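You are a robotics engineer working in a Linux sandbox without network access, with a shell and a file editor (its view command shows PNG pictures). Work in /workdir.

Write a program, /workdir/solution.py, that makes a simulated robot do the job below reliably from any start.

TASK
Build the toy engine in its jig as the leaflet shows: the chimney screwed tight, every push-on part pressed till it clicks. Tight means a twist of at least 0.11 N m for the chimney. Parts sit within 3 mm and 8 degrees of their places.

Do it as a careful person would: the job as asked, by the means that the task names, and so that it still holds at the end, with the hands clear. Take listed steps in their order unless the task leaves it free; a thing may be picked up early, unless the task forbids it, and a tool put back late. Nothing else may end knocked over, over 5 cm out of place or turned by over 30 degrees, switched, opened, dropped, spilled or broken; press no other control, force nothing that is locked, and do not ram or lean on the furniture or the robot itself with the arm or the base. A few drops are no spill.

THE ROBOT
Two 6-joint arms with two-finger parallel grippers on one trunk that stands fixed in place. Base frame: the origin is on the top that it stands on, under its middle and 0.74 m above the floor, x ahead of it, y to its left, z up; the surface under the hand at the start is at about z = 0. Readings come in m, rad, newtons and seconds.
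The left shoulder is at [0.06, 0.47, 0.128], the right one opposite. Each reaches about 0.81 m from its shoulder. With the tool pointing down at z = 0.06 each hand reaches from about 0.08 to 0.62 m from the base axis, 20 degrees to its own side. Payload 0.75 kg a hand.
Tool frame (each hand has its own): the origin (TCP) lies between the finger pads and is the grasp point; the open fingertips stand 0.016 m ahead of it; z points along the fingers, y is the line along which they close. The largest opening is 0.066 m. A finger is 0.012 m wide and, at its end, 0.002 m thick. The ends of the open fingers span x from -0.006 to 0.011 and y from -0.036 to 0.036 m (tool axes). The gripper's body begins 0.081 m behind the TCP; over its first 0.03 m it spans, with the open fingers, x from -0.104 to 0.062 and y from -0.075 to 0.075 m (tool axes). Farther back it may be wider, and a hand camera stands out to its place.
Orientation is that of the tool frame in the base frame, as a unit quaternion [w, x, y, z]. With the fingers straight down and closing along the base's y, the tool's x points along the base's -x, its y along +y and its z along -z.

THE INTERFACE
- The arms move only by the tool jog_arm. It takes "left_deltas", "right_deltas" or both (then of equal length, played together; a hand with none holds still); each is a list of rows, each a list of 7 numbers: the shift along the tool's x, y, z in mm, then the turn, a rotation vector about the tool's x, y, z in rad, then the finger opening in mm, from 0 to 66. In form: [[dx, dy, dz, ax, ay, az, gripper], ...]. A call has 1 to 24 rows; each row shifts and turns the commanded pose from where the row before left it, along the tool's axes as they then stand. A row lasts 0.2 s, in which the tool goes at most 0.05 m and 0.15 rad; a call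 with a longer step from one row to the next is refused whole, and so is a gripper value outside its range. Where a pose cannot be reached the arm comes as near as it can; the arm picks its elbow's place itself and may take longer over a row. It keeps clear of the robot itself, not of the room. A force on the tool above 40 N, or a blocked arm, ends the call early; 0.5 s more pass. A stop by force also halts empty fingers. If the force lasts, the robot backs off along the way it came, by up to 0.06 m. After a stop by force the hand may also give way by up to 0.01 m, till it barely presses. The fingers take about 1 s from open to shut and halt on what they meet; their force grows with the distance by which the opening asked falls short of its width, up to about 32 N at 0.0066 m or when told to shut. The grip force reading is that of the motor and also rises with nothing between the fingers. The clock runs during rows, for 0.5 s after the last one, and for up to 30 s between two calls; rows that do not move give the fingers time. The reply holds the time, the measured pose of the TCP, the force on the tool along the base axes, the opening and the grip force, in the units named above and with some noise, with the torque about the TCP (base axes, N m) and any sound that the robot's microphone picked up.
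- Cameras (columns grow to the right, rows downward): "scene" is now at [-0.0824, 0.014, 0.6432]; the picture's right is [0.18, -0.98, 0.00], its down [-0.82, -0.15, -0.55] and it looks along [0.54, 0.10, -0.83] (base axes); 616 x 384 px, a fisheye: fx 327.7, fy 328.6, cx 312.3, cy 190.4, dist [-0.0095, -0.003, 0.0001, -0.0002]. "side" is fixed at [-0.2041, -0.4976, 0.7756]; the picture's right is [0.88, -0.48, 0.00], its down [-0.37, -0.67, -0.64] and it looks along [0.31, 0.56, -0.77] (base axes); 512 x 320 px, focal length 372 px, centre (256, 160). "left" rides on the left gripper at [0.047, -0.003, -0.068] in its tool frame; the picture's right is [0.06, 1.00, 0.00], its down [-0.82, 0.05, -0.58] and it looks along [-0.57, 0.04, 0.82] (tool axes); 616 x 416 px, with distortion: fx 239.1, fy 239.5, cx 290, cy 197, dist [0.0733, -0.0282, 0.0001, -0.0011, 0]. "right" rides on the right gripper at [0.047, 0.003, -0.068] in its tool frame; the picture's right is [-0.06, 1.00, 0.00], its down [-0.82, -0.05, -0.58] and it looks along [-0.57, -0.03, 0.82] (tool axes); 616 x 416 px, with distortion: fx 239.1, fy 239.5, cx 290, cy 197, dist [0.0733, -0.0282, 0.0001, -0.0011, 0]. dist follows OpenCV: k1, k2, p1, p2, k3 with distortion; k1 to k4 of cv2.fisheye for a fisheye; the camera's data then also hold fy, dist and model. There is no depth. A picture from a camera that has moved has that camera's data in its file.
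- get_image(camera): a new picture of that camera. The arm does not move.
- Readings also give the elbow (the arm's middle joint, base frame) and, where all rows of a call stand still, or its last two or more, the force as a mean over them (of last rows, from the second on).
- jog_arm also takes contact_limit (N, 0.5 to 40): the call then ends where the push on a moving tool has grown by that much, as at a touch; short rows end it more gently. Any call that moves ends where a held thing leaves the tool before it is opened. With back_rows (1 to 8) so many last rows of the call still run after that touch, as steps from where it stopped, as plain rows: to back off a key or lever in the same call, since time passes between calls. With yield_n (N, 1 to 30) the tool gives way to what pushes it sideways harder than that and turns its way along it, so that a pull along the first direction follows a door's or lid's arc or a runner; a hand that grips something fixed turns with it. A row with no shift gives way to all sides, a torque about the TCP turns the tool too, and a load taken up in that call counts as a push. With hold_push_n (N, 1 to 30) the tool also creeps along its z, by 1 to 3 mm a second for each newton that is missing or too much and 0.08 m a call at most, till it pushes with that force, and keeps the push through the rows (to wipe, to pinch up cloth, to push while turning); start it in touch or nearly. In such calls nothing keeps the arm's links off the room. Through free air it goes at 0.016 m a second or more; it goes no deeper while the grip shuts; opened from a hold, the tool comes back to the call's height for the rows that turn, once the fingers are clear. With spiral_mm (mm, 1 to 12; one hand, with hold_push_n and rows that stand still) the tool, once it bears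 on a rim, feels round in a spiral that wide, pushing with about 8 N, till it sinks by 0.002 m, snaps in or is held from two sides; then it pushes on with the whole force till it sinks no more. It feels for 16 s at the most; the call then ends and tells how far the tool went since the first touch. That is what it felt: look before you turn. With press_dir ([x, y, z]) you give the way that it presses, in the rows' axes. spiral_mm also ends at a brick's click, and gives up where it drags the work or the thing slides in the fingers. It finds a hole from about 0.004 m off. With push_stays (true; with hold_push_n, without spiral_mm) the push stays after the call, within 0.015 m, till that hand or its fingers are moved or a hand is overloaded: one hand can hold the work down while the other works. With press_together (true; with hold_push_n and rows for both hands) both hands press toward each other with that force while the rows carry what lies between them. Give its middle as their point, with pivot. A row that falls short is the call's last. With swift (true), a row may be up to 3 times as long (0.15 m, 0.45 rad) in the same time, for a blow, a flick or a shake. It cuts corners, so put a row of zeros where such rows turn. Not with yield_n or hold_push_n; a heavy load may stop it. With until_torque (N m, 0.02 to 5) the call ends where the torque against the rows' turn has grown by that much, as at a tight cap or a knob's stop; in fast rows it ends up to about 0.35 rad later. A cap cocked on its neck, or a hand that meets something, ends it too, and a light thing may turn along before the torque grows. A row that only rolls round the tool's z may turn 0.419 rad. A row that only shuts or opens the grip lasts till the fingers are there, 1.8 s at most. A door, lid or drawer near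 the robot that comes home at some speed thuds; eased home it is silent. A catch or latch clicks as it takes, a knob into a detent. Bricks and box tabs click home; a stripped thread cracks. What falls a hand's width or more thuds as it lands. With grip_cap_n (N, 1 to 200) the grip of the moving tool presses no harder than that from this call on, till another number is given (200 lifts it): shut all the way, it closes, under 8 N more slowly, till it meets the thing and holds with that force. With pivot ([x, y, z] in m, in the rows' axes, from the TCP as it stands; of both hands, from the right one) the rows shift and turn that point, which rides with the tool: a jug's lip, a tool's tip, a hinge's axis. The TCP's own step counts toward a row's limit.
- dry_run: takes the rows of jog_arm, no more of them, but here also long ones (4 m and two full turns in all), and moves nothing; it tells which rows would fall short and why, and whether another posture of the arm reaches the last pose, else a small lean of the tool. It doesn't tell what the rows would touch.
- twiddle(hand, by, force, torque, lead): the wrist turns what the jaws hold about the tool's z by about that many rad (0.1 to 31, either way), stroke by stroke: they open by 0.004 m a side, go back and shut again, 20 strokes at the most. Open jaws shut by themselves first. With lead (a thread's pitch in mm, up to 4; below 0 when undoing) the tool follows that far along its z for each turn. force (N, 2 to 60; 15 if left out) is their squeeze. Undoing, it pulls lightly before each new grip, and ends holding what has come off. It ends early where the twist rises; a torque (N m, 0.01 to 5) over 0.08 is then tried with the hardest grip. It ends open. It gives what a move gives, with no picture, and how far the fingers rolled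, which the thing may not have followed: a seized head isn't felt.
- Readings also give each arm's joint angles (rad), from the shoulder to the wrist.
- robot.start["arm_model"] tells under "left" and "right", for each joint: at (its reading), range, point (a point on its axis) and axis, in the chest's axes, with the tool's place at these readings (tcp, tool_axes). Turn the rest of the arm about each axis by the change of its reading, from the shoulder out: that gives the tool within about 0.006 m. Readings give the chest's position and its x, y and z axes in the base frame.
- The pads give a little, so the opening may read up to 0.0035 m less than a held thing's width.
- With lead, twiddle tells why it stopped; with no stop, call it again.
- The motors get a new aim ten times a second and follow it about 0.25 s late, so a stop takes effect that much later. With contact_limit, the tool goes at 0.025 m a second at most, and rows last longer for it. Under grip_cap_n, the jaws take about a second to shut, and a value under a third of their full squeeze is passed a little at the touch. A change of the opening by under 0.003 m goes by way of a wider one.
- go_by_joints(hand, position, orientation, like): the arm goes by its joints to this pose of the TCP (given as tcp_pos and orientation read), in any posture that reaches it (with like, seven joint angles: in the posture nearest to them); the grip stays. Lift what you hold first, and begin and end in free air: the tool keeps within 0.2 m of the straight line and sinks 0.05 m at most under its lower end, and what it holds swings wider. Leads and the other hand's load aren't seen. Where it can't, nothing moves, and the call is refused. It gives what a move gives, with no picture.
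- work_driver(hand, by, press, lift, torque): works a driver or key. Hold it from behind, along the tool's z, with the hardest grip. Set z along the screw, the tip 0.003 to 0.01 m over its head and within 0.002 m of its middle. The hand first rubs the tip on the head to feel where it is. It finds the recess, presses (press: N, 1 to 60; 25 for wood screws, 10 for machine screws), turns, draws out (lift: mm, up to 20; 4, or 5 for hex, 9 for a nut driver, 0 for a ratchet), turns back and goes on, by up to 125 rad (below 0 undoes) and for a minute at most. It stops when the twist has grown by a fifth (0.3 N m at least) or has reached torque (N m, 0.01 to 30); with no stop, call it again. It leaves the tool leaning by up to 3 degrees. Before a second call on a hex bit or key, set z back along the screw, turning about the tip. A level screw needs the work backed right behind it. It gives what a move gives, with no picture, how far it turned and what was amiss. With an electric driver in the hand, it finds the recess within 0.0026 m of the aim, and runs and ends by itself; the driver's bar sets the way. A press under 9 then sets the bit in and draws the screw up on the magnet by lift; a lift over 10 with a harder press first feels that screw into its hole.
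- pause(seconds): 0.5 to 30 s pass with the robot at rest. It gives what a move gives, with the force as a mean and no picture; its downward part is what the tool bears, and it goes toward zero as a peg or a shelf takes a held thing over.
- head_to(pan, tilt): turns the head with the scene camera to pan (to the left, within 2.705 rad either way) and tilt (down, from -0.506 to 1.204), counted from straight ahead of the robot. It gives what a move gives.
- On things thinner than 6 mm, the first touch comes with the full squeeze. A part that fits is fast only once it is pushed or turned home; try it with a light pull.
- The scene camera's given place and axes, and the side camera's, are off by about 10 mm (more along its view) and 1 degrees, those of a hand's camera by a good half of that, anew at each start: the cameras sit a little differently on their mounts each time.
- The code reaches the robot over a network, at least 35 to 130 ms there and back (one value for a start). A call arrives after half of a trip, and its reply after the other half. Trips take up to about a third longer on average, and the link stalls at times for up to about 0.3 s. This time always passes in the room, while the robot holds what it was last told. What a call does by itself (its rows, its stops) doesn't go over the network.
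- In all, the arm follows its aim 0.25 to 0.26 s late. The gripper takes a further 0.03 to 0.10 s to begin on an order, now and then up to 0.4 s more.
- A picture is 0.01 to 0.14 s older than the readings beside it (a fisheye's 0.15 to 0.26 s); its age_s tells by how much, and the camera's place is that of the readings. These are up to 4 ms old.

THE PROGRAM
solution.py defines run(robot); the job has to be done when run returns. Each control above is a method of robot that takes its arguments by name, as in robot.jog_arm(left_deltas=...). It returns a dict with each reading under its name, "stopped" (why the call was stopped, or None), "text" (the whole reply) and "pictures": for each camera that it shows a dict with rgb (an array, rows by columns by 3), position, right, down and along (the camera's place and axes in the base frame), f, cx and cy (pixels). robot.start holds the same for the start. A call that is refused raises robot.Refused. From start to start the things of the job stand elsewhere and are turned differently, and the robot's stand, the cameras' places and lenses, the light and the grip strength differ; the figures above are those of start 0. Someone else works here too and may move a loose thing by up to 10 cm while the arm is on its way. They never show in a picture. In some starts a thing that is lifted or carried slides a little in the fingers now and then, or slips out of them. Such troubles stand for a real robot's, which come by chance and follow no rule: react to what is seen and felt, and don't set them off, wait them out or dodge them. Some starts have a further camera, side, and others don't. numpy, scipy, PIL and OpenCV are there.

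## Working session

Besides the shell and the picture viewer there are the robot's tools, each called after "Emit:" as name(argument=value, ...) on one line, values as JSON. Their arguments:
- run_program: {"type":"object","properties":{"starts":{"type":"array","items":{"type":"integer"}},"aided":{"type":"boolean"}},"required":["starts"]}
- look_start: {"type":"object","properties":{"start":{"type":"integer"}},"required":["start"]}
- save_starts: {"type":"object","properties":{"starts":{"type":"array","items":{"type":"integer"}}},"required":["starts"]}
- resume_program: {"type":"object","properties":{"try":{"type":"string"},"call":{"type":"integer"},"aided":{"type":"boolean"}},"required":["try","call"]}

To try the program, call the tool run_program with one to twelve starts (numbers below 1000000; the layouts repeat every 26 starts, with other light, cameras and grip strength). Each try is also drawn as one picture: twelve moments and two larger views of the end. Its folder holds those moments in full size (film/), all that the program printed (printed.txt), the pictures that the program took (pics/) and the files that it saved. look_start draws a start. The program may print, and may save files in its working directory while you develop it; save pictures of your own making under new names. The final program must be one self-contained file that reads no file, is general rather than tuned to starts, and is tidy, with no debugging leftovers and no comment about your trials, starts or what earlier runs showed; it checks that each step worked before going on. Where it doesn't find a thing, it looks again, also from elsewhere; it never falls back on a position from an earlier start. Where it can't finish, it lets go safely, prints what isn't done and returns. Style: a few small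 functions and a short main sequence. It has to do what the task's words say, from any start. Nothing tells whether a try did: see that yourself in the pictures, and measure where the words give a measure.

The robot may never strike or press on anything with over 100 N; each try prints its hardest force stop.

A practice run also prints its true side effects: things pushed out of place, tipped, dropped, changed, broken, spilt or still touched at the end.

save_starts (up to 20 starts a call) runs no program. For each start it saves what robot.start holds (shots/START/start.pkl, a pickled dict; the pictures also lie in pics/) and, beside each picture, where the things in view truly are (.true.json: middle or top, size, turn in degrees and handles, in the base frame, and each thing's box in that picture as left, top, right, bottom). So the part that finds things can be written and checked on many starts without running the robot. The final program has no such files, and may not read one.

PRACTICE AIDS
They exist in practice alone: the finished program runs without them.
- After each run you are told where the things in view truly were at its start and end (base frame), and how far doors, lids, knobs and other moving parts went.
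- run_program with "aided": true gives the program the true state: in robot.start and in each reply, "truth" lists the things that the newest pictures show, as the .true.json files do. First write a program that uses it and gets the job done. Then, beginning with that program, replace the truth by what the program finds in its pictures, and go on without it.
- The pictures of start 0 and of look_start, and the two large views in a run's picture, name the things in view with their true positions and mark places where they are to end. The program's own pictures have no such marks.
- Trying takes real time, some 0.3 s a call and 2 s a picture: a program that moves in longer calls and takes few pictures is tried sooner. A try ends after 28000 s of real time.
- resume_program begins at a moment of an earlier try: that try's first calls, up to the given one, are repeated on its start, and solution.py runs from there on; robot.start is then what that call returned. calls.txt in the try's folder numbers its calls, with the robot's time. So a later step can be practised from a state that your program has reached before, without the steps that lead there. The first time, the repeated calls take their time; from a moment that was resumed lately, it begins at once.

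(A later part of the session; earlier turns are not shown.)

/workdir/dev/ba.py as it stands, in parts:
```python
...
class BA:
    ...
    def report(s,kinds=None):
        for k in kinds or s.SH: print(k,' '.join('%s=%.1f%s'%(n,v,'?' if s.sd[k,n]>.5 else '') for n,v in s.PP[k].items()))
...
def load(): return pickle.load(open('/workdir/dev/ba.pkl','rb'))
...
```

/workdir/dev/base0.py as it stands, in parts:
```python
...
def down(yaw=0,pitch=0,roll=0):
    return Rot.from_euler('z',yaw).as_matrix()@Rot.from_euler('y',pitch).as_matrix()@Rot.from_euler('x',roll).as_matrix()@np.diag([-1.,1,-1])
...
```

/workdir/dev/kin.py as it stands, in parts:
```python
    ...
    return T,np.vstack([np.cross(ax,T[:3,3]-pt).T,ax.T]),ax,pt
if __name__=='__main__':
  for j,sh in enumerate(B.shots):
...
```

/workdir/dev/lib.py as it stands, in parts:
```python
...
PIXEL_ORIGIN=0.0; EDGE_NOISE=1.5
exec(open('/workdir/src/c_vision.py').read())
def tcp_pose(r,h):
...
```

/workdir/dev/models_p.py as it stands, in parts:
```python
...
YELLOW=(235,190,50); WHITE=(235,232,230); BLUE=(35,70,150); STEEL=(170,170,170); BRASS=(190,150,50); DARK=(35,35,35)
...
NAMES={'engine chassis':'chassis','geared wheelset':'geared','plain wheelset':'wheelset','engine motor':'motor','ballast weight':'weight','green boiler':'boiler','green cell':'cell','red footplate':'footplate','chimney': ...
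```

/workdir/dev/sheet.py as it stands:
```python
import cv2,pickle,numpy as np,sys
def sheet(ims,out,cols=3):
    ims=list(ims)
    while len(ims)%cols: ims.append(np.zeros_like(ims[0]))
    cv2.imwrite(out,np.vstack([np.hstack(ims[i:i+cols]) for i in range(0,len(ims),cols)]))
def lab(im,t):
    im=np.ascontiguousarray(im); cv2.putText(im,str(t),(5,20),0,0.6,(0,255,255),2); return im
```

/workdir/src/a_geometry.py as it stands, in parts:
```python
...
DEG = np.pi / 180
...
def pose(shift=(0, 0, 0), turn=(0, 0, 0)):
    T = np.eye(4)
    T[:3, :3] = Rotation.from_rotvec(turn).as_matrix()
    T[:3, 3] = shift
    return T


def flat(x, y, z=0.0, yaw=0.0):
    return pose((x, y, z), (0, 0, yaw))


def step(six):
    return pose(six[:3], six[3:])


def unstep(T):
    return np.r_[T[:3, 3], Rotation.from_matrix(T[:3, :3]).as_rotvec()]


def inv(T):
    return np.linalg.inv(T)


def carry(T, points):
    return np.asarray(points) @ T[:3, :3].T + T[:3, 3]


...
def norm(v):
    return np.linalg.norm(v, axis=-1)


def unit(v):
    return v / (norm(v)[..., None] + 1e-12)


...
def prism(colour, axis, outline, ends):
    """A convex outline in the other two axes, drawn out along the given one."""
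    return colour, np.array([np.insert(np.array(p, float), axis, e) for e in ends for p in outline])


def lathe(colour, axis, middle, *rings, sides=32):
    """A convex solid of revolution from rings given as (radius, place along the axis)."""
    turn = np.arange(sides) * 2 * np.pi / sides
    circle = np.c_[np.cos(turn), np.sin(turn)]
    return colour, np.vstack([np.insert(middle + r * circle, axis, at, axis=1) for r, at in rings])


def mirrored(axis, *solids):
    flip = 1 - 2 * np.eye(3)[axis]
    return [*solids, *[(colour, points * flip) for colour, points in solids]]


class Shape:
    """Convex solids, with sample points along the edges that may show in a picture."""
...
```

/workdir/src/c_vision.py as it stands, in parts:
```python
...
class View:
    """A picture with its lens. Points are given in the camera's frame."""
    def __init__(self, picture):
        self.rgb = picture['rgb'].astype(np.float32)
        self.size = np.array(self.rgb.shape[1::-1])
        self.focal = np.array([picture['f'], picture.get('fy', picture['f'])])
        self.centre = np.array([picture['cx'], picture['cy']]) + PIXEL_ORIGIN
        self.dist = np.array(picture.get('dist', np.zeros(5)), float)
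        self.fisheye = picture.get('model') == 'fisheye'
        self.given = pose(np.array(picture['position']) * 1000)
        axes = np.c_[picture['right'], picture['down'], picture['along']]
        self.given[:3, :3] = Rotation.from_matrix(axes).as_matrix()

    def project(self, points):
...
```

View /workdir/start0/pics/000_side.png

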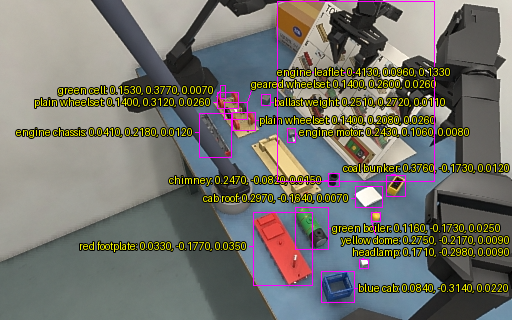

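```bash
cd /workdir/dev && cat > maps.py <<'E'
from lib import *
def truth(s):
    T={}
    for f in sorted(glob.glob('/workdir/shots/%d/pics/*.true.json'%s)):
        for t in json.load(open(f))['things']:
            T[(t['name'],round(t['centre'][1],2) if 'wheel' in t['name'] else 0)]=t
    return list(T.values())
if __name__=='__main__':
  ims=[]
  for s in range(26):
    im=np.full((190,290,3),255,np.uint8); k=.27
    f=lambda P:np.c_[145-P[:,1]*k,160-P[:,0]*k].round().astype(np.int32)
    def rect(c,yaw,xs,ys,col,fill=False):
        P=carry(flat(c[0],c[1],0,yaw),[(xs[0],ys[0],0),(xs[1],ys[0],0),(xs[1],ys[1],0),(xs[0],ys[1],0)])
        (cv2.fillPoly(im,[f(P)],col) if fill else cv2.polylines(im,[f(P)],True,col,1))
    for c in ((0,0),(60,470),(60,-470)): cv2.circle(im,tuple(f(np.array([c]))[0]),int(35*k),(0,0,0),-1)
    T=truth(s)
    for t in T:
        c=np.array(t['centre'])*1000; z=np.array(t['size'])*500; n=NAMES.get(t['name'],t['name'])
        col=dict(chassis=GREY,footplate=RED,boiler=GREEN,cab=BLUE,bunker=YELLOW,dome=(255,140,0),roof=(200,200,220),lamp=(255,0,255),chimney=BLACK,cell=(0,220,0),motor=(0,200,200),weight=(100,80,0)).get(n,(230,200,190))
        rect(c,t['yaw']*DEG,(-z[0],z[0]),(-z[1],z[1]),col[::-1],True)
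    cv2.putText(im,'%d (%d)'%(s,len(T)),(2,12),0,.45,(0,0,0)); cv2.rectangle(im,(0,0),(289,189),(0,0,0)); ims.append(im)
  sheet(ims,'/workdir/pics/maps.png',5)
E
python maps.py
```

```text
(no output)
```

View /workdir/pics/maps.png

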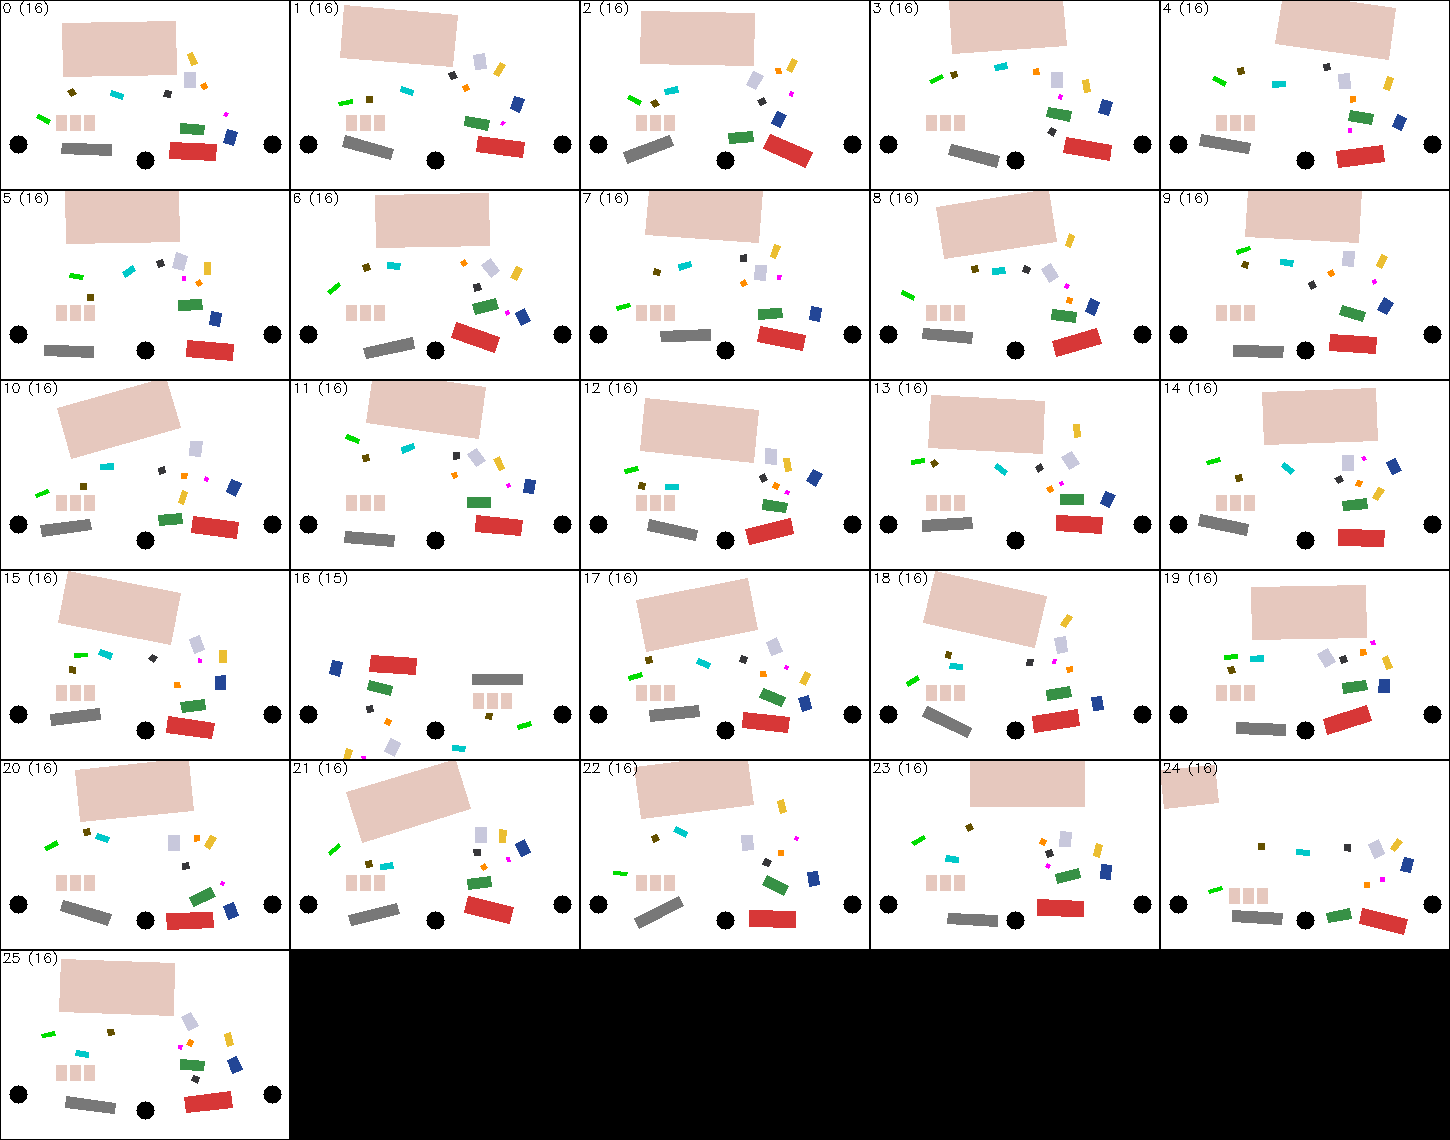

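```bash
cd /workdir && python - <<'E'
s=open('src/a_geometry.py').read()
s=s.replace("T[:3, :3] = Rotation.from_rotvec(turn).as_matrix()","T[:3, :3] = cv2.Rodrigues(np.array(turn, float))[0]")
s=s.replace('''def step(six):''','''def framed(metres, x, y, z):
    """The pose of a frame that the robot gives by its origin and axes."""
    return pose(np.array(metres) * 1000, Rotation.from_matrix(np.c_[x, y, z]).as_rotvec())


def step(six):''')
s=s.replace('''def carry(T''','''def gap(A, B):
    """The shift and turn, along the outer axes, that take pose A to pose B."""
    return np.r_[B[:3, 3] - A[:3, 3], Rotation.from_matrix(B[:3, :3] @ A[:3, :3].T).as_rotvec()]


def between(A, B, mm, rad):
    """Evenly spaced poses on the straight way from A to B, no farther apart than this."""
    way = gap(A, B)
    count = int(np.ceil(max(norm(way[:3]) / mm, norm(way[3:]) / rad, 1e-9)))
    return [pose(A[:3, 3] + share * way[:3], share * way[3:]) @ pose(turn=unstep(A)[3:])
            for share in np.arange(1, count + 1) / count]


def carry(T''')
open('src/a_geometry.py','w').write(s)
s=open('src/c_vision.py').read()
s=s.replace('''        self.given = pose(np.array(picture['position']) * 1000)
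        axes = np.c_[picture['right'], picture['down'], picture['along']]
        self.given[:3, :3] = Rotation.from_matrix(axes).as_matrix()
''','''        self.given = framed(*(picture[key] for key in ('position', 'right', 'down', 'along')))
''')
open('src/c_vision.py','w').write(s)
E
cat > src/d_arm.py <<'E'


# ---------------------------------------------------------------- the arms

JOINTS = [0, 1, 3, 4, 5, 6]
TRAIL = np.array([3.5, 15, 10, 5, 6, 5]) / 1000  # how far friction keeps each joint behind its aim (rad)
FINGERS_DOWN = pose(turn=np.pi * Y)


class Arm:
    """One arm. Its true joint angles are the read ones plus offsets; all poses asked of it are true ones."""

    def __init__(self, robot, side):
        start, model = robot.start, robot.start['arm_model'][side]
        chest = framed(start['chest position'], *start['chest axes'])
        self.robot, self.side, self.opening = robot, side, 66.0
        self.axes = unit(np.array(model['axis'])[JOINTS] @ chest[:3, :3].T)
        self.pivots = carry(chest, np.array(model['point'])[JOINTS] * 1000)
        self.rest, self.limits = np.array(model['at'])[JOINTS], np.array(model['range'])[JOINTS]
        self.rest_tool = chest @ framed(model['tcp'], *model['tool_axes'])
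        self.given_mount = inv(self.rest_tool) @ View(start['pictures'][side]).given
        self.mount, self.offsets = self.given_mount, np.zeros(6)
        self.note(start)
        self.aim = self.joints

    def chain(self, joints):
        """The tool's pose at these joint angles, and how each joint moves it."""
        T, axes, pivots = np.eye(4), [], []
        for axis, pivot, angle in zip(self.axes, self.pivots, joints - self.rest):
            axes.append(T[:3, :3] @ axis)
            pivots.append(carry(T, pivot))
            T = T @ pose(pivot, axis * angle) @ pose(-pivot)
        T = T @ self.rest_tool
        return T, np.c_[np.cross(axes, T[:3, 3] - pivots), axes].T

    def solve(self, target, joints):
        """The joint angles near these that give the pose, or None."""
        for _ in range(25):
            T, slopes = self.chain(joints)
            change = np.linalg.lstsq(slopes, gap(T, target), rcond=None)[0]
            joints = joints + change / max(1, abs(change).max() / 0.4)
            if abs(change).max() < 1e-4:
                return joints
        return None

    def note(self, reply):
        w, *xyz = reply[self.side + '_orientation']
        read = pose(np.array(reply[self.side + '_tcp_pos']) * 1000, Rotation.from_quat([*xyz, w]).as_rotvec())
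        self.joints = self.solve(read, np.array(reply[self.side + '_joint angles'])[JOINTS])
        self.gap = reply[self.side + '_finger_gap'] * 1000
        self.force = np.array(reply[self.side + '_wrist_force'])
        self.reply = reply

    @property
    def tool(self):
        return self.chain(self.joints + self.offsets)[0]

    def look(self):
        """A new picture, with the pose of the camera that took it."""
        view = View(self.robot.get_image(camera=self.side)['pictures'][self.side])
        view.joints = self.joints = self.solve(view.given @ inv(self.given_mount), self.joints)
        view.pose = self.tool @ self.mount
        return view

    def send(self, aims, **options):
        """One row for each aim (read joint angles)."""
        poses = [self.chain(aim)[0] for aim in [self.aim, *aims]]
        rows = [[*unstep(inv(a) @ b).tolist(), float(self.opening)] for a, b in zip(poses, poses[1:])]
        for first in range(0, len(rows), 24):
            self.note(self.robot.jog_arm(**{self.side + '_deltas': rows[first:first + 24]}, **options))
            if self.reply['stopped']:
                self.aim = self.joints
                return False
        self.aim = aims[-1]
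        return True

    def route(self, targets, pace=35):
        """Read joint angles along straight lines through these poses, or None where one is out of reach."""
        T, joints, way = self.tool, self.joints + self.offsets, []
        for target in targets:
            for T in between(T, target, pace, pace / 300):
                joints = self.solve(T, joints)
                if joints is None or ((joints - self.offsets)[:, None] * (1, -1) < self.limits * (1, -1) + 0.02).any():
                    return None
                way.append(joints - self.offsets)
        return way

    def go(self, *targets, pace=35, **options):
        """Moves through these poses, each joint's aim leading it by as much as it trails."""
        way = self.route(targets, pace)
        if way is None:
            return False
        moves = np.diff([self.joints, *way], axis=0)
        aims = way + TRAIL * np.clip(moves / 0.002, -1, 1)
        done = self.send(list(aims), **options)
        if done:
            self.aim = np.where(abs(moves[-1]) > 0.01, self.joints + aims[-1] - way[-1], self.aim)
        return done

    def settle(self, target, back=0.004, rows=3):
        """Brings every joint to its place from the side that it comes from when the tool goes down."""
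        joints = self.solve(target, self.joints + self.offsets)
        falling = np.linalg.solve(self.chain(joints)[1], np.r_[-Z, 0, 0, 0])
        sense = np.where(falling < -1e-4, -1, 1)
        goal = joints - self.offsets + sense * TRAIL
        run_up = sense * (2 * TRAIL + back)
        done = self.send([goal - run_up, goal - run_up] + [goal - run_up * (1 - (k + 1) / rows) ** 1.5 for k in range(rows)])
        self.aim = self.joints + sense * TRAIL
        return done
E
cat > dev/load.py <<'E'
# loads the sources as one namespace
import sys,pickle,json,os,glob,time
os.environ["OMP_NUM_THREADS"]="1";os.environ["OPENBLAS_NUM_THREADS"]="1"
sys.path[:0]=['/workdir/dev']
TABLE=(105,138,168);PIXEL_ORIGIN=0.0; EDGE_NOISE=1.5
for _f in sorted(glob.glob('/workdir/src/*.py')): exec(compile(open(_f).read(),_f,'exec'))
cv2.setNumThreads(1)
np.set_printoptions(precision=2,suppress=True,linewidth=200)
from sheet import sheet,lab
E
cat > solution.py <<'E'
exec(open('/workdir/dev/load.py').read())
def run(robot):
    f=open('log.txt','w')
    A={h:Arm(robot,h) for h in('left','right')}
    for h,sg in(('left',1),('right',-1)):
        a=A[h]; a.go(flat(230,a.tool[1,3],270)@FINGERS_DOWN,flat(200,300*sg,220,-sg*90*DEG)@FINGERS_DOWN)
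    rng=np.random.default_rng(0)
    for h,sg in(('left',1),('right',-1)):
        a=A[h]
        def err(T): e=gap(T,a.tool); return np.r_[e[:3],e[3:]/DEG]
        for back,rows in((0.004,3),(0.010,3),(0.006,6)):
            T=flat(165+rng.uniform(-10,10),20+rng.uniform(-60,60),90,-sg*90*DEG)@FINGERS_DOWN
            a.go(flat(0,0,60)@T,T); print(h,back,rows,'go',err(T),file=f)
            for k in range(7):
                if k>2: T=T@step(rng.standard_normal(6)*[.8,.8,.8,.003,.003,.003])
                a.settle(T,back,rows); print('  ',err(T),file=f)
            a.look(); print('  pic',err(T),file=f); time.sleep(2); a.look(); print('  2s',err(T),file=f)
            for k in range(3):
                T=flat(0,0,-4)@T; a.go(T,pace=2); print('  down',err(T),file=f)
        a.go(flat(0,0,60)@T,flat(200,300*sg,220,-sg*90*DEG)@FINGERS_DOWN)
E
```

```text
(no output)
```

Emit:
run_program(starts=[3])

```text
start 3: the program crashed; ended at 132 s after 82 calls; force stops 0; side effects: none; picture: runs/009_start3/film.png
truly, at the start (base frame, m): engine chassis middle [0.018, 0.154, 0.012], turned -105.0 degrees; geared wheelset middle [0.14, 0.26, 0.026], turned -90.0 degrees; plain wheelset middle [0.14, 0.312, 0.026], turned -90.0 degrees; plain wheelset middle [0.14, 0.208, 0.026], turned -90.0 degrees; engine motor middle [0.347, 0.053, 0.008], turned -77.0 degrees; ballast weight middle [0.318, 0.227, 0.011], turned -75.0 degrees; green boiler middle [0.172, -0.162, 0.025], turned -101.0 degrees; green cell middle [0.302, 0.293, 0.007], turned -65.0 degrees; red footplate middle [0.042, -0.268, 0.035], turned -100.0 degrees; chimney middle [0.106, -0.136, 0.015], turned -122.0 degrees; yellow dome middle [0.329, -0.077, 0.009], turned -85.0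 degrees; headlamp middle [0.235, -0.167, 0.009], turned -114.0 degrees; blue cab middle [0.197, -0.333, 0.022], turned -106.0 degrees; cab roof middle [0.298, -0.154, 0.007], turned -93.0 degrees; coal bunker middle [0.277, -0.262, 0.012], turned -79.0 degrees; engine leaflet middle [0.506, 0.029, 0.133], turned -86.0 degrees
truly, at the end (base frame, m): engine chassis middle [0.018, 0.154, 0.012], turned -105.0 degrees; geared wheelset middle [0.14, 0.26, 0.026], turned -90.0 degrees; plain wheelset middle [0.14, 0.312, 0.026], turned -90.0 degrees; plain wheelset middle [0.14, 0.208, 0.026], turned -90.0 degrees; engine motor middle [0.347, 0.053, 0.008], turned -77.0 degrees; ballast weight middle [0.318, 0.227, 0.011], turned -75.0 degrees; green boiler middle [0.172, -0.162, 0.025], turned -101.0 degrees; green cell middle [0.302, 0.293, 0.007], turned -65.0 degrees; red footplate middle [0.042, -0.268, 0.035], turned -100.0 degrees; chimney middle [0.106, -0.136, 0.015], turned -122.0 degrees; yellow dome middle [0.329, -0.077, 0.009], turned -85.0 degrees; headlamp middle [0.235, -0.167, 0.009], turned -114.0 degrees; blue cab middle [0.197, -0.333, 0.022], turned -106.0 degrees; cab roof middle [0.298, -0.154, 0.007], turned -93.0 degrees; coal bunker middle [0.277, -0.262, 0.012], turned -79.0 degrees; engine leaflet middle [0.506, 0.029, 0.133], turned -86.0 degrees
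Traceback (most recent call last):
  File "solution.py", line 20, in run
    a.go(flat(0,0,60)@T,flat(200,300*sg,220,-sg*90*DEG)@FINGERS_DOWN)
    ~~~~^^^^^^^^^^^^^^^^^^^^^^^^^^^^^^^^^^^^^^^^^^^^^^^^^^^^^^^^^^^^^
  File "/workdir/src/d_arm.py", line 95, in go
    done = self.send(list(aims), **options)
  File "/workdir/src/d_arm.py", line 70, in send
    self.note(self.robot.jog_arm(**{self.side + '_deltas': rows[first:first + 24]}, **options))
              ~~~~~~~~~~~~~~~~~~^^^^^^^^^^^^^^^^^^^^^^^^^^^^^^^^^^^^^^^^^^^^^^^^^^^^^^^^^^^^^^
Refused: row 1 steps farther than a row can; nothing moved
```

```bash
cd /workdir && cat runs/009_start3/log.txt; tail -3 runs/009_start3/calls.txt | cut -c1-300
```

```text
left 0.004 3 go [ 2.06  1.33 -7.7   1.05  0.08 -0.16]
   [ 1.16  0.03 -1.1  -0.08 -0.24  0.  ]
   [ 0.06 -0.37  0.8   0.    0.16  0.16]
   [-0.24  0.03 -0.9  -0.08 -0.08 -0.16]
   [-0.72 -0.19  0.77 -0.06 -0.06  0.32]
   [ 0.59 -0.02  0.17  0.09  0.17 -0.2 ]
   [ 0.08 -0.03  0.33  0.02 -0.1  -0.34]
   [-0.62 -0.02  0.   -0.05  0.09  0.16]
  pic [-1.22 -0.68  0.08  0.05  0.04  0.23]
  2s [-1.35 -0.51 -0.47  0.1   0.06  0.23]
  down [ 0.48 -0.22  3.2  -0.05 -0.24  0.24]
  down [ 0.78  0.28  1.4   0.19 -0.16 -0.17]
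  down [ 0.88 -0.22  2.4  -0.13 -0.32 -0.  ]
left 0.01 3 go [ 1.36  0.4   1.4   0.16  0.   -0.08]
   [ 0.26  1.1  -1.5  -0.24 -0.08 -0.16]
   [-0.14 -0.3   0.6   0.08 -0.08  0.4 ]
   [-0.24  0.2  -0.8  -0.    0.16  0.08]
   [ 0.08 -0.33  1.09 -0.13  0.04 -0.07]
   [ 0.7  -0.41 -0.43  0.14 -0.02  0.03]
   [ 0.09 -0.39  0.25  0.17 -0.08 -0.03]
   [ 0.22  0.84  0.39 -0.22  0.02  0.01]
  pic [-0.43  0.03  0.4  -0.17 -0.06  0.01]
  2s [-0.68  0.19 -0.14 -0.12 -0.03 -0.01]
  down [ 1.02  0.54 -0.41  0.19 -0.06 -0.08]
  down [ 0.62 -0.56  0.29  0.27 -0.14 -0.08]
  down [ 0.42 -0.66  2.89  0.03 -0.22 -0.08]
left 0.006 6 go [-1.13 -0.93  0.2   0.41 -0.08 -0.16]
   [-2.03 -0.23 -1.4  -0.16  0.   -0.16]
   [ 0.67  0.37 -1.4   0.    0.   -0.16]
   [ 0.57  0.17  1.    0.08 -0.08  0.32]
   [-0.55 -0.1  -0.96 -0.12  0.04 -0.28]
   [ 0.39  0.36 -0.37  0.07 -0.12  0.  ]
   [-0.06 -0.31 -0.56  0.14  0.02  0.12]
   [ 0.23 -0.41  1.91 -0.24 -0.08  0.12]
  pic [-0.54 -1.14  2.   -0.22 -0.13  0.11]
  2s [-1.1  -0.76  1.34 -0.15 -0.11  0.06]
  down [ 0.23  0.49  2.11 -0.07 -0.08 -0.37]
  down [ 0.13  0.79  0.41  0.41  0.08 -0.36]
  down [ 0.33  0.69  1.61  0.01  0.   -0.29]
right 0.004 3 go [  2.55  -3.89 -10.8   -1.7   -0.41   0.16]
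   [ 2.95 -0.89 -1.4   0.08 -0.57 -0.  ]
   [-0.05  0.01  0.3   0.08 -0.41 -0.  ]
   [ 0.65 -0.19  0.8   0.    0.32 -0.4 ]
   [-1.66  0.46 -0.8  -0.06  0.14 -0.05]
   [ 1.77 -0.17  0.29  0.05 -0.38  0.22]
   [-0.12 -0.32  0.69  0.08  0.28  0.2 ]
   [-0.15  0.51  0.38 -0.11 -0.2   0.09]
  pic [ 0.22  0.11  0.4  -0.12 -0.16  0.09]
  2s [ 0.09  0.33 -0.36 -0.19 -0.14  0.09]
  down [-0.35 -0.19 -0.22 -0.11 -0.04 -0.07]
  down [ 0.35 -0.29  0.88  0.14 -0.12  0.01]
  down [ 0.65 -0.09  0.28  0.14 -0.12  0.01]
right 0.01 3 go [ 0.14 -0.62 -0.   -0.16  0.   -0.16]
   [ 0.24  0.88 -0.7   0.32 -0.16 -0.32]
   [ 0.04 -0.62 -2.2  -0.16 -0.    0.16]
   [ 0.14  0.08  2.3  -0.08  0.08 -0.  ]
   [ 0.04  0.11 -0.2  -0.1   0.23 -0.14]
   [ 0.7   0.35 -0.64  0.31 -0.23  0.14]
   [-0.06  0.42 -0.62 -0.33 -0.08 -0.18]
   [-0.48 -0.49  1.24  0.3   0.04  0.13]
  pic [ 0.02 -0.81  0.91  0.17 -0.04  0.13]
  2s [-0.33 -0.81  0.24  0.09 -0.    0.14]
  down [-0.28  0.31  0.04  0.14  0.04  0.05]
  down [0.02 0.41 2.34 0.14 0.04 0.05]
  down [-0.18  0.41  2.94  0.14  0.04  0.05]
right 0.006 6 go [ 1.19  0.29  1.1  -0.32  0.    0.4 ]
   [-0.61 -1.11 -1.5   0.41  0.24 -0.16]
   [ 0.99 -0.21 -0.2  -0.24 -0.08  0.32]
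   [-1.31  0.39  0.4   0.24  0.08 -0.32]
   [ 0.35 -0.12 -2.41 -0.33 -0.06  0.04]
   [-0.38 -0.82  0.27 -0.18  0.09  0.1 ]
   [ 0.84  0.53  2.15  0.57 -0.5   0.29]
   [-0.79 -0.1  -0.83 -0.32  0.15 -0.29]
  pic [-0.23 -0.21 -0.78 -0.35  0.13 -0.31]
  2s [-0.37 -0.38 -1.33 -0.41  0.17 -0.31]
  down [ 0.51  0.2   1.07 -0.16 -0.18  0.6 ]
  down [ 0.61  0.1   2.87  0.08 -0.1   0.36]
  down [ 1.01  0.5   1.17  0.33 -0.02  0.36]
79 129.5 s jog_arm
80 130.7 s jog_arm
81 132.1 s jog_arm
```

```bash
cd /workdir && python - <<'E'
s=open('src/d_arm.py').read()
s=s.replace('''        """One row for each aim (read joint angles)."""
        poses = [self.chain(aim)[0] for aim in [self.aim, *aims]]
''','''        """Plays these aims (read joint angles); tells whether nothing stopped it."""
        poses = [self.chain(self.aim)[0]]
        for aim in aims:
            poses += between(poses[-1], self.chain(aim)[0], 48, 0.145)
''')
s=s[:s.index("    def settle(")].rstrip()+"\n"
open('src/d_arm.py','w').write(s)
E
cd dev && python - <<'E'
from ba import *
B=load(); B.report()
print([ (k,type(v)) for k,v in vars(B).items()])
E
```

```text
jig L=109.7 W=41.7 h=5.3 bed=21.4 H=30.7 ix=85.6 iy=20.6 t=8.4 c=1.9 cz=3.6 l=72.0 g=5.0 bw=18.7 sx=101.9 sy=34.0 sr=3.6 sh=0.6 oy=27.0 ax0=96.5 ay=9.1 ax1=107.7
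chassis L=84.9 W=19.9 H=19.8 t=2.4 f=2.4 a0=-40.0 a1=3.9 a2=47.9 s=2.5 c=2.6 cz=5.0 rt=2.3 az=5.0 k0=4.7 k1=4.8 k2=10.8 mz=8.3 m0=-53.0 m1=-51.8 mh=12.5 m2=-80.6 mh2=15.9 m3=-74.5 my=10.6 my1=12.6 mh3=17.5 e0=-25.4 e1=-23.7 e2=30.3 e3=31.6 e4=28.4 ez0=13.9 ez1=20.5 u0=-15.4 u1=21.3 uz=10.8 uy=7.6 uy1=9.8 uh=19.6 wx=65.7 wi=11.9 wo=13.4 wh=12.3
wheelset o=28.3 i=21.3 r=17.3 R=19.0 ft=1.2
geared o=28.3 i=21.3 r=17.4 R=19.0 ft=1.3 gr=5.1 gw=2.9
rack L=84.7 W=33.8 h=4.2 sx=77.9 sr=3.6
motor w=9.5 h=7.3 a=6.5 b=2.3 x0=-23.0 x1=-18.8 x2=1.6 wr=2.6 w0=9.5 w1=24.0
weight w=10.6 h=21.2
cell r=7.0 x0=-25.4? x1=12.9? x2=23.8?
footplate L=84.7 W=28.8 z0=14.6 z1=16.6 c=1.4 ph=5.3 sk0=-81.0 sk1=82.3 skw=12.5 b0=-81.2 b1=-64.1 bw=19.8 c0=-54.7 c1=-23.1 cw=21.7 p1=1.2 pr=2.4 p1h=7.2? p2=78.3 p2r=2.1 p2h=5.1 sx=55.8 sr=2.9 sh=68.1
boiler r=17.9 zc=22.8 x0=-44.1 x1=17.5 x2=43.2 r2=18.0 bx0=-44.0 bx1=43.0 bw=11.7 bh=10.3? n0=-39.1 nw=1.0 n1=-20.2 n2=8.7 dx=-7.2 cx=28.7 dz=41.8 cz=41.9 dr=9.5 pr=3.0 pz=50.7 cr=9.8 hr=3.7
chimney H=28.8 R=11.5 fr=10.1 fh=-0.2 r=10.0 z1=20.3 z2=24.7? hr=8.0
dome r=9.4 z1=10.8? r2=8.0 z2=14.9 r3=6.6? z3=15.9? H=18.0?
lamp a=5.2 b=6.7 H=17.5 lz=11.2 lr=4.3 lt=1.1
cab a=18.9 b=24.9 H=43.7 t=2.3 w0=22.7 w1=37.0 u=12.1 v=17.1
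roof a=20.5 b=27.5 z0=6.3 z1=8.6 H=14.2 pa=15.1? pb=19.5?
bunker a=11.4 b=22.9 H=23.6 t=2.3 cz=21.2
[('PP', <class 'dict'>), ('objs', <class 'list'>), ('shots', <class 'list'>), ('SH', <class 'dict'>), ('res', <class 'dict'>), ('sd', <class 'dict'>), ('bias', <class 'numpy.float64'>)]
```

```bash
cd /workdir && cat > src/b_parts.py <<'E'


# ---------------------------------------------------------------- the things (x to the engine's front, z up)

TABLE, WOOD, WHITE, STEEL = (105, 138, 168), (222, 200, 135), (235, 232, 230), (170, 170, 170)
GREY, BLACK, DARK = (120, 120, 120), (55, 55, 58), (30, 30, 30)
RED, GREEN, BLUE, YELLOW, BRASS = (215, 55, 55), (55, 145, 70), (35, 70, 150), (235, 190, 50), (190, 150, 50)


def bevelled(colour, x, y, z, bevel):
    """A box with all its edges cut off."""
    corners = box(colour, x, y, z)[1]
    inward = bevel * np.sign(corners.mean(0) - corners)
    return colour, np.vstack([corners + inward * (1 - axis) for axis in np.eye(3)])


def jig():
    def wall(inner, outer):
        return [(inner, 5.3), (outer, 5.3), (outer, 30.7), (inner + 1.9, 30.7), (inner, 27.1)]
    return [box(WOOD, (-109.7, 109.7), (-41.7, 41.7), (0, 5.3)), box(WOOD, (-85.6, 85.6), (-18.7, 18.7), (5.3, 21.4)),
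            prism(RED, 2, [(96.5, -9.1), (96.5, 9.1), (107.7, 0)], (5.3, 5.4)),
            prism(WOOD, 1, wall(85.6, 94), (-27, 27)), *mirrored(1, prism(WOOD, 1, wall(85.6, 94) * np.array([-1, 1]), (5, 27))),
            *mirrored(0, *mirrored(1, prism(WOOD, 0, wall(20.6, 27), (72, 85.6)),
                                   lathe(STEEL, 2, (101.9, 34), (3.6, 5.3), (3.6, 5.9), sides=16)))]


def rack():
    return [box(WOOD, (-84.7, 84.7), (-33.8, 33.8), (0, 4.2)),
            *mirrored(0, lathe(STEEL, 2, (77.9, 0), (3.6, 4.2), (3.6, 5), sides=16))]


def chassis():
    ends = [-82.6, *[axle + side for axle in (-40, 4, 48) for side in (-2.5, 2.5)], 82.6]
    flanks = [prism(GREY, 1, [(a, 5), (b, 5), (b, 14.9), (b - 2.6 * (b < 82), 19.9), (a + 2.6 * (a > -82), 19.9), (a, 14.9)],
                    (17.6, 20)) for a, b in zip(ends[::2], ends[1::2])]
    return [box(GREY, (-85, 82.6), (-20, 20), (0, 2.4)), box(GREY, (-85, -82.6), (-20, 20), (2.4, 19.9)),
            box(RED, (82.6, 85), (-20, 20), (0, 19.9)), box(GREY, (-98, -95), (-3, 3), (4.8, 10.8)),
            box(GREY, (-80, -54), (-10, 10), (2.4, 8.3)), box(GREY, (-53.5, -51.8), (-9, 9), (2.4, 12.5)),
            box(GREY, (-82.5, -80.6), (-9, 9), (2.4, 15.9)), box(GREY, (-25.4, -23.7), (-6.5, 6.5), (2.4, 23)),
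            box(RED, (30.3, 31.7), (-6.5, 6.5), (22, 23)), box(BLACK, (30.3, 31.7), (-6.5, 6.5), (2.4, 22)),
            box(BRASS, (28.4, 30.3), (-3.5, 3.5), (13.9, 20.5)),
            *[box(GREY, x, (-7.5, 7.5), (2.4, 10.8)) for x in ((-18.6, -12.2), (18.1, 24.5))],
            *[box(GREY, x, (-10.5, 10.5), (2.4, 12.3)) for x in ((52.3, 53.8), (77.6, 79.1))],
            *mirrored(1, *flanks, box(GREY, (-82.6, 82.6), (17.6, 20), (2.4, 5)),
                      box(GREY, (-80, -74.5), (10.6, 12.6), (2.4, 17.5)), box(GREY, (56.7, 74.7), (11.9, 13.4), (2.4, 12.3)),
                      *[box(GREY, x, (7.6, 9.8), (2.4, 19.6)) for x in ((-18.6, -12.2), (18.1, 24.5))])]


def wheelset(colour):
    return [lathe(STEEL, 1, (0, 0), (2, -21.3), (2, 21.3), sides=12),
            *mirrored(1, lathe(colour, 1, (0, 0), (17.3, 22.5), (17.3, 28.4)), lathe(colour, 1, (0, 0), (18.9, 21.3), (18.9, 22.5)))]


def motor():
    outline = [(a * y, 7.5 + b * z) for y, z in ((9.6, 2.3), (6.5, 7.4)) for a in (-1, 1) for b in (-1, 1)]
    return [prism(RED, 0, outline, (-23, -18.8)), prism(STEEL, 0, outline, (-18.8, 1.6)),
            lathe(WHITE, 0, (0, 7.5), (2.6, 9.5), (2.6, 24), sides=16)]


def footplate():
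    def pad(back, front, half):
        return RED, np.vstack([box(RED, (back + d, front - d), (d - half, half - d), [z])[1] for z, d in ((16.6, 0), (21.9, 1.4))])
    return [box(RED, (-84.8, 84.8), (-28.9, 28.9), (14.6, 16.6)), box(RED, (-81, 82), (-12.5, 12.5), (0, 14.6)),
            pad(-81.2, -64.1, 19.8), pad(-54.7, -23.1, 21.7), lathe(STEEL, 2, (55.8, 0), (2.9, 16.6), (2.9, 68.5), sides=16),
            lathe(RED, 2, (-2, 0), (2.4, 16.6), (2.4, 23.8), sides=16), lathe(RED, 2, (78.3, 0), (2.1, 16.6), (2.1, 21.7), sides=16)]


def boiler():
    return [lathe(GREEN, 0, (0, 22.8), (18, -44), (18, 17.5)), lathe(BLACK, 0, (0, 22.8), (18, 17.5), (18, 43.3)),
            box(GREEN, (-44, 43), (-11.7, 11.7), (0, 10.3)),
            *[lathe(BRASS, 0, (0, 22.8), (18.2, x - 1), (18.2, x + 1)) for x in (-39.1, -20.2, 8.7)],
            lathe(GREEN, 2, (-7.2, 0), (9.5, 30), (9.5, 41.8)), lathe(GREEN, 2, (-7.2, 0), (2.7, 41.8), (2.7, 48.7), sides=16),
            lathe(BLACK, 2, (28.7, 0), (9.8, 30), (9.8, 41.8)), lathe(DARK, 2, (28.7, 0), (3.7, 41), (3.7, 41.82), sides=16)]


def cab():
    return [*[wall for z in ((0, 22.7), (37, 43.8)) for wall in (*mirrored(0, box(BLUE, (16.6, 19), (-25, 25), z)),
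                                                                 *mirrored(1, box(BLUE, (-16.6, 16.6), (22.6, 25), z)))],
            *mirrored(0, *mirrored(1, box(BLUE, (16.6, 19), (17.1, 25), (22.7, 37)), box(BLUE, (12.1, 16.6), (22.6, 25), (22.7, 37))))]


def roof():
    arch = [(27.5 * s, 14.3 - 5.7 * s * s) for s in np.linspace(-1, 1, 11)]
    return [prism(WHITE, 0, [(-27.5, 6.3), (27.5, 6.3), *arch], (-20.5, 20.5)), box(WHITE, (-15, 15), (-20.5, 20.5), (0, 6.3))]


def finger():
    tip, root = box(DARK, (-2.8, 7.3), (0.1, 1.3), [16])[1], box(DARK, (-12.4, 18.3), (0.1, 26), [-40])[1]
    return [(DARK, np.vstack([tip, root])), box(DARK, (-14, 19), (0, 60), (-65, -38))]


SHAPES = {name: Shape(solids) for name, solids in {
    'jig': jig(), 'rack': rack(), 'chassis': chassis(), 'motor': motor(), 'footplate': footplate(), 'boiler': boiler(),
    'cab': cab(), 'roof': roof(), 'wheelset': wheelset(RED),
    'geared wheelset': [*wheelset(BLACK), lathe(WHITE, 1, (0, 0), (5.1, -2.9), (5.1, 2.9), sides=16)],
    'weight': [bevelled(GREY, (-11, 11), (-11, 11), (0, 22), 1)],
    'cell': [lathe(GREEN, 0, (0, 7), (7, -25), (7, 13)), lathe(STEEL, 0, (0, 7), (7, 13), (7, 23.8))],
    'chimney': [lathe(BLACK, 2, (0, 0), (10, 0), (10, 20.3)), lathe(BLACK, 2, (0, 0), (10, 20.3), (11.5, 24.7), (11.5, 28.9)),
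                lathe(DARK, 2, (0, 0), (8, 28), (8, 28.92))],
    'dome': [lathe(YELLOW, 2, (0, 0), (9.4, 0), (9.4, 10.8), (8, 14.9), (5, 17.2), (0.5, 18))],
    'headlamp': [bevelled(WHITE, (-5.5, 5.5), (-7, 7), (0, 18), 0.8), lathe(YELLOW, 0, (0, 11.2), (4.3, 5.2), (4.3, 6.3), sides=16)],
    'bunker': [*mirrored(0, box(YELLOW, (9.1, 11.4), (-23, 23), (0, 23.7))), box(DARK, (-9.1, 9.1), (-20.6, 20.6), (8, 21.2)),
               *mirrored(1, box(YELLOW, (-9.1, 9.1), (20.6, 23), (0, 23.7)))],
    'finger': finger(), 'other finger': mirrored(1, *finger())[2:]}.items()}
E
cat > solution.py <<'E'
exec(open('/workdir/dev/load.py').read())
SIGHT=unit(np.array([-.25,0,.97]))
def viewpoint(a,point,dist,yaw,pitch=0,roll=0):
    T=flat(0,0,0,yaw)@pose(turn=Y*pitch*DEG)@pose(turn=X*roll*DEG)@FINGERS_DOWN
    T[:3,3]=np.array(point)-T[:3,:3]@(a.mount[:3,3]+SIGHT*dist); return T
def run(robot):
    L=[]; f=open('log.txt','w')
    A={h:Arm(robot,h) for h in('left','right')}
    def snap(h,tag):
        r=robot.get_image(camera=h); L.append(dict(hand=h,tag=tag,pic=r['pictures'][h],truth=r.get('truth'),read={k:v for k,v in A['left' if h=='scene' else h].reply.items() if k not in('pictures','truth')}))
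    park=lambda sg:flat(230,430*sg,260,-sg*90*DEG)@FINGERS_DOWN
    for h,sg in(('left',1),('right',-1)):
        a=A[h]; print(a.go(flat(230,a.tool[1,3],290)@FINGERS_DOWN,park(sg)),file=f)
    robot.head_to(pan=0,tilt=1.2); snap('scene','mid')
    for p in(.7,-.7): robot.head_to(pan=p,tilt=1.1); snap('scene','pan')
    robot.head_to(pan=0,tilt=1.2)
    for h,sg in(('left',1),('right',-1)):
        a=A[h]
        for pt in ((300,250*sg,0),(100,250*sg,0)):
            print(a.go(viewpoint(a,pt,280,-sg*90*DEG)),file=f); snap(h,'survey')
        for (dy,p,r,d),g in zip(((0,0,0,260),(35,15,0,200),(-35,15,0,200),(0,35,0,260),(0,-25,0,220),(0,0,20,200),(0,0,-15,200),(0,0,0,160)),(66,66,40,10,10,30,50,66)):
            a.opening=g; T=viewpoint(a,(165,20,15),d,(dy-sg*90)*DEG,-p,-r*sg)
            ok=a.go(T); a.send([a.aim]*2); print(h,T[:3,3],ok,a.joints,a.gap,a.reply['stopped'],file=f); snap(h,'jig')
        a.go(flat(0,0,100)@a.tool,park(sg))
    pickle.dump(dict(L=L,start={k:v for k,v in robot.start.items()}),open('log.pkl','wb'))
E
python -c "
exec(open('/workdir/dev/load.py').read()); print({k:len(v.points) for k,v in SHAPES.items()})"
```

```text
{'jig': 2799, 'rack': 740, 'chassis': 4492, 'motor': 488, 'footplate': 2308, 'boiler': 3716, 'cab': 1776, 'roof': 717, 'wheelset': 1192, 'geared wheelset': 1288, 'weight': 336, 'cell': 1152, 'chimney': 960, 'dome': 672, 'headlamp': 272, 'bunker': 824, 'finger': 568, 'other finger': 568}
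```

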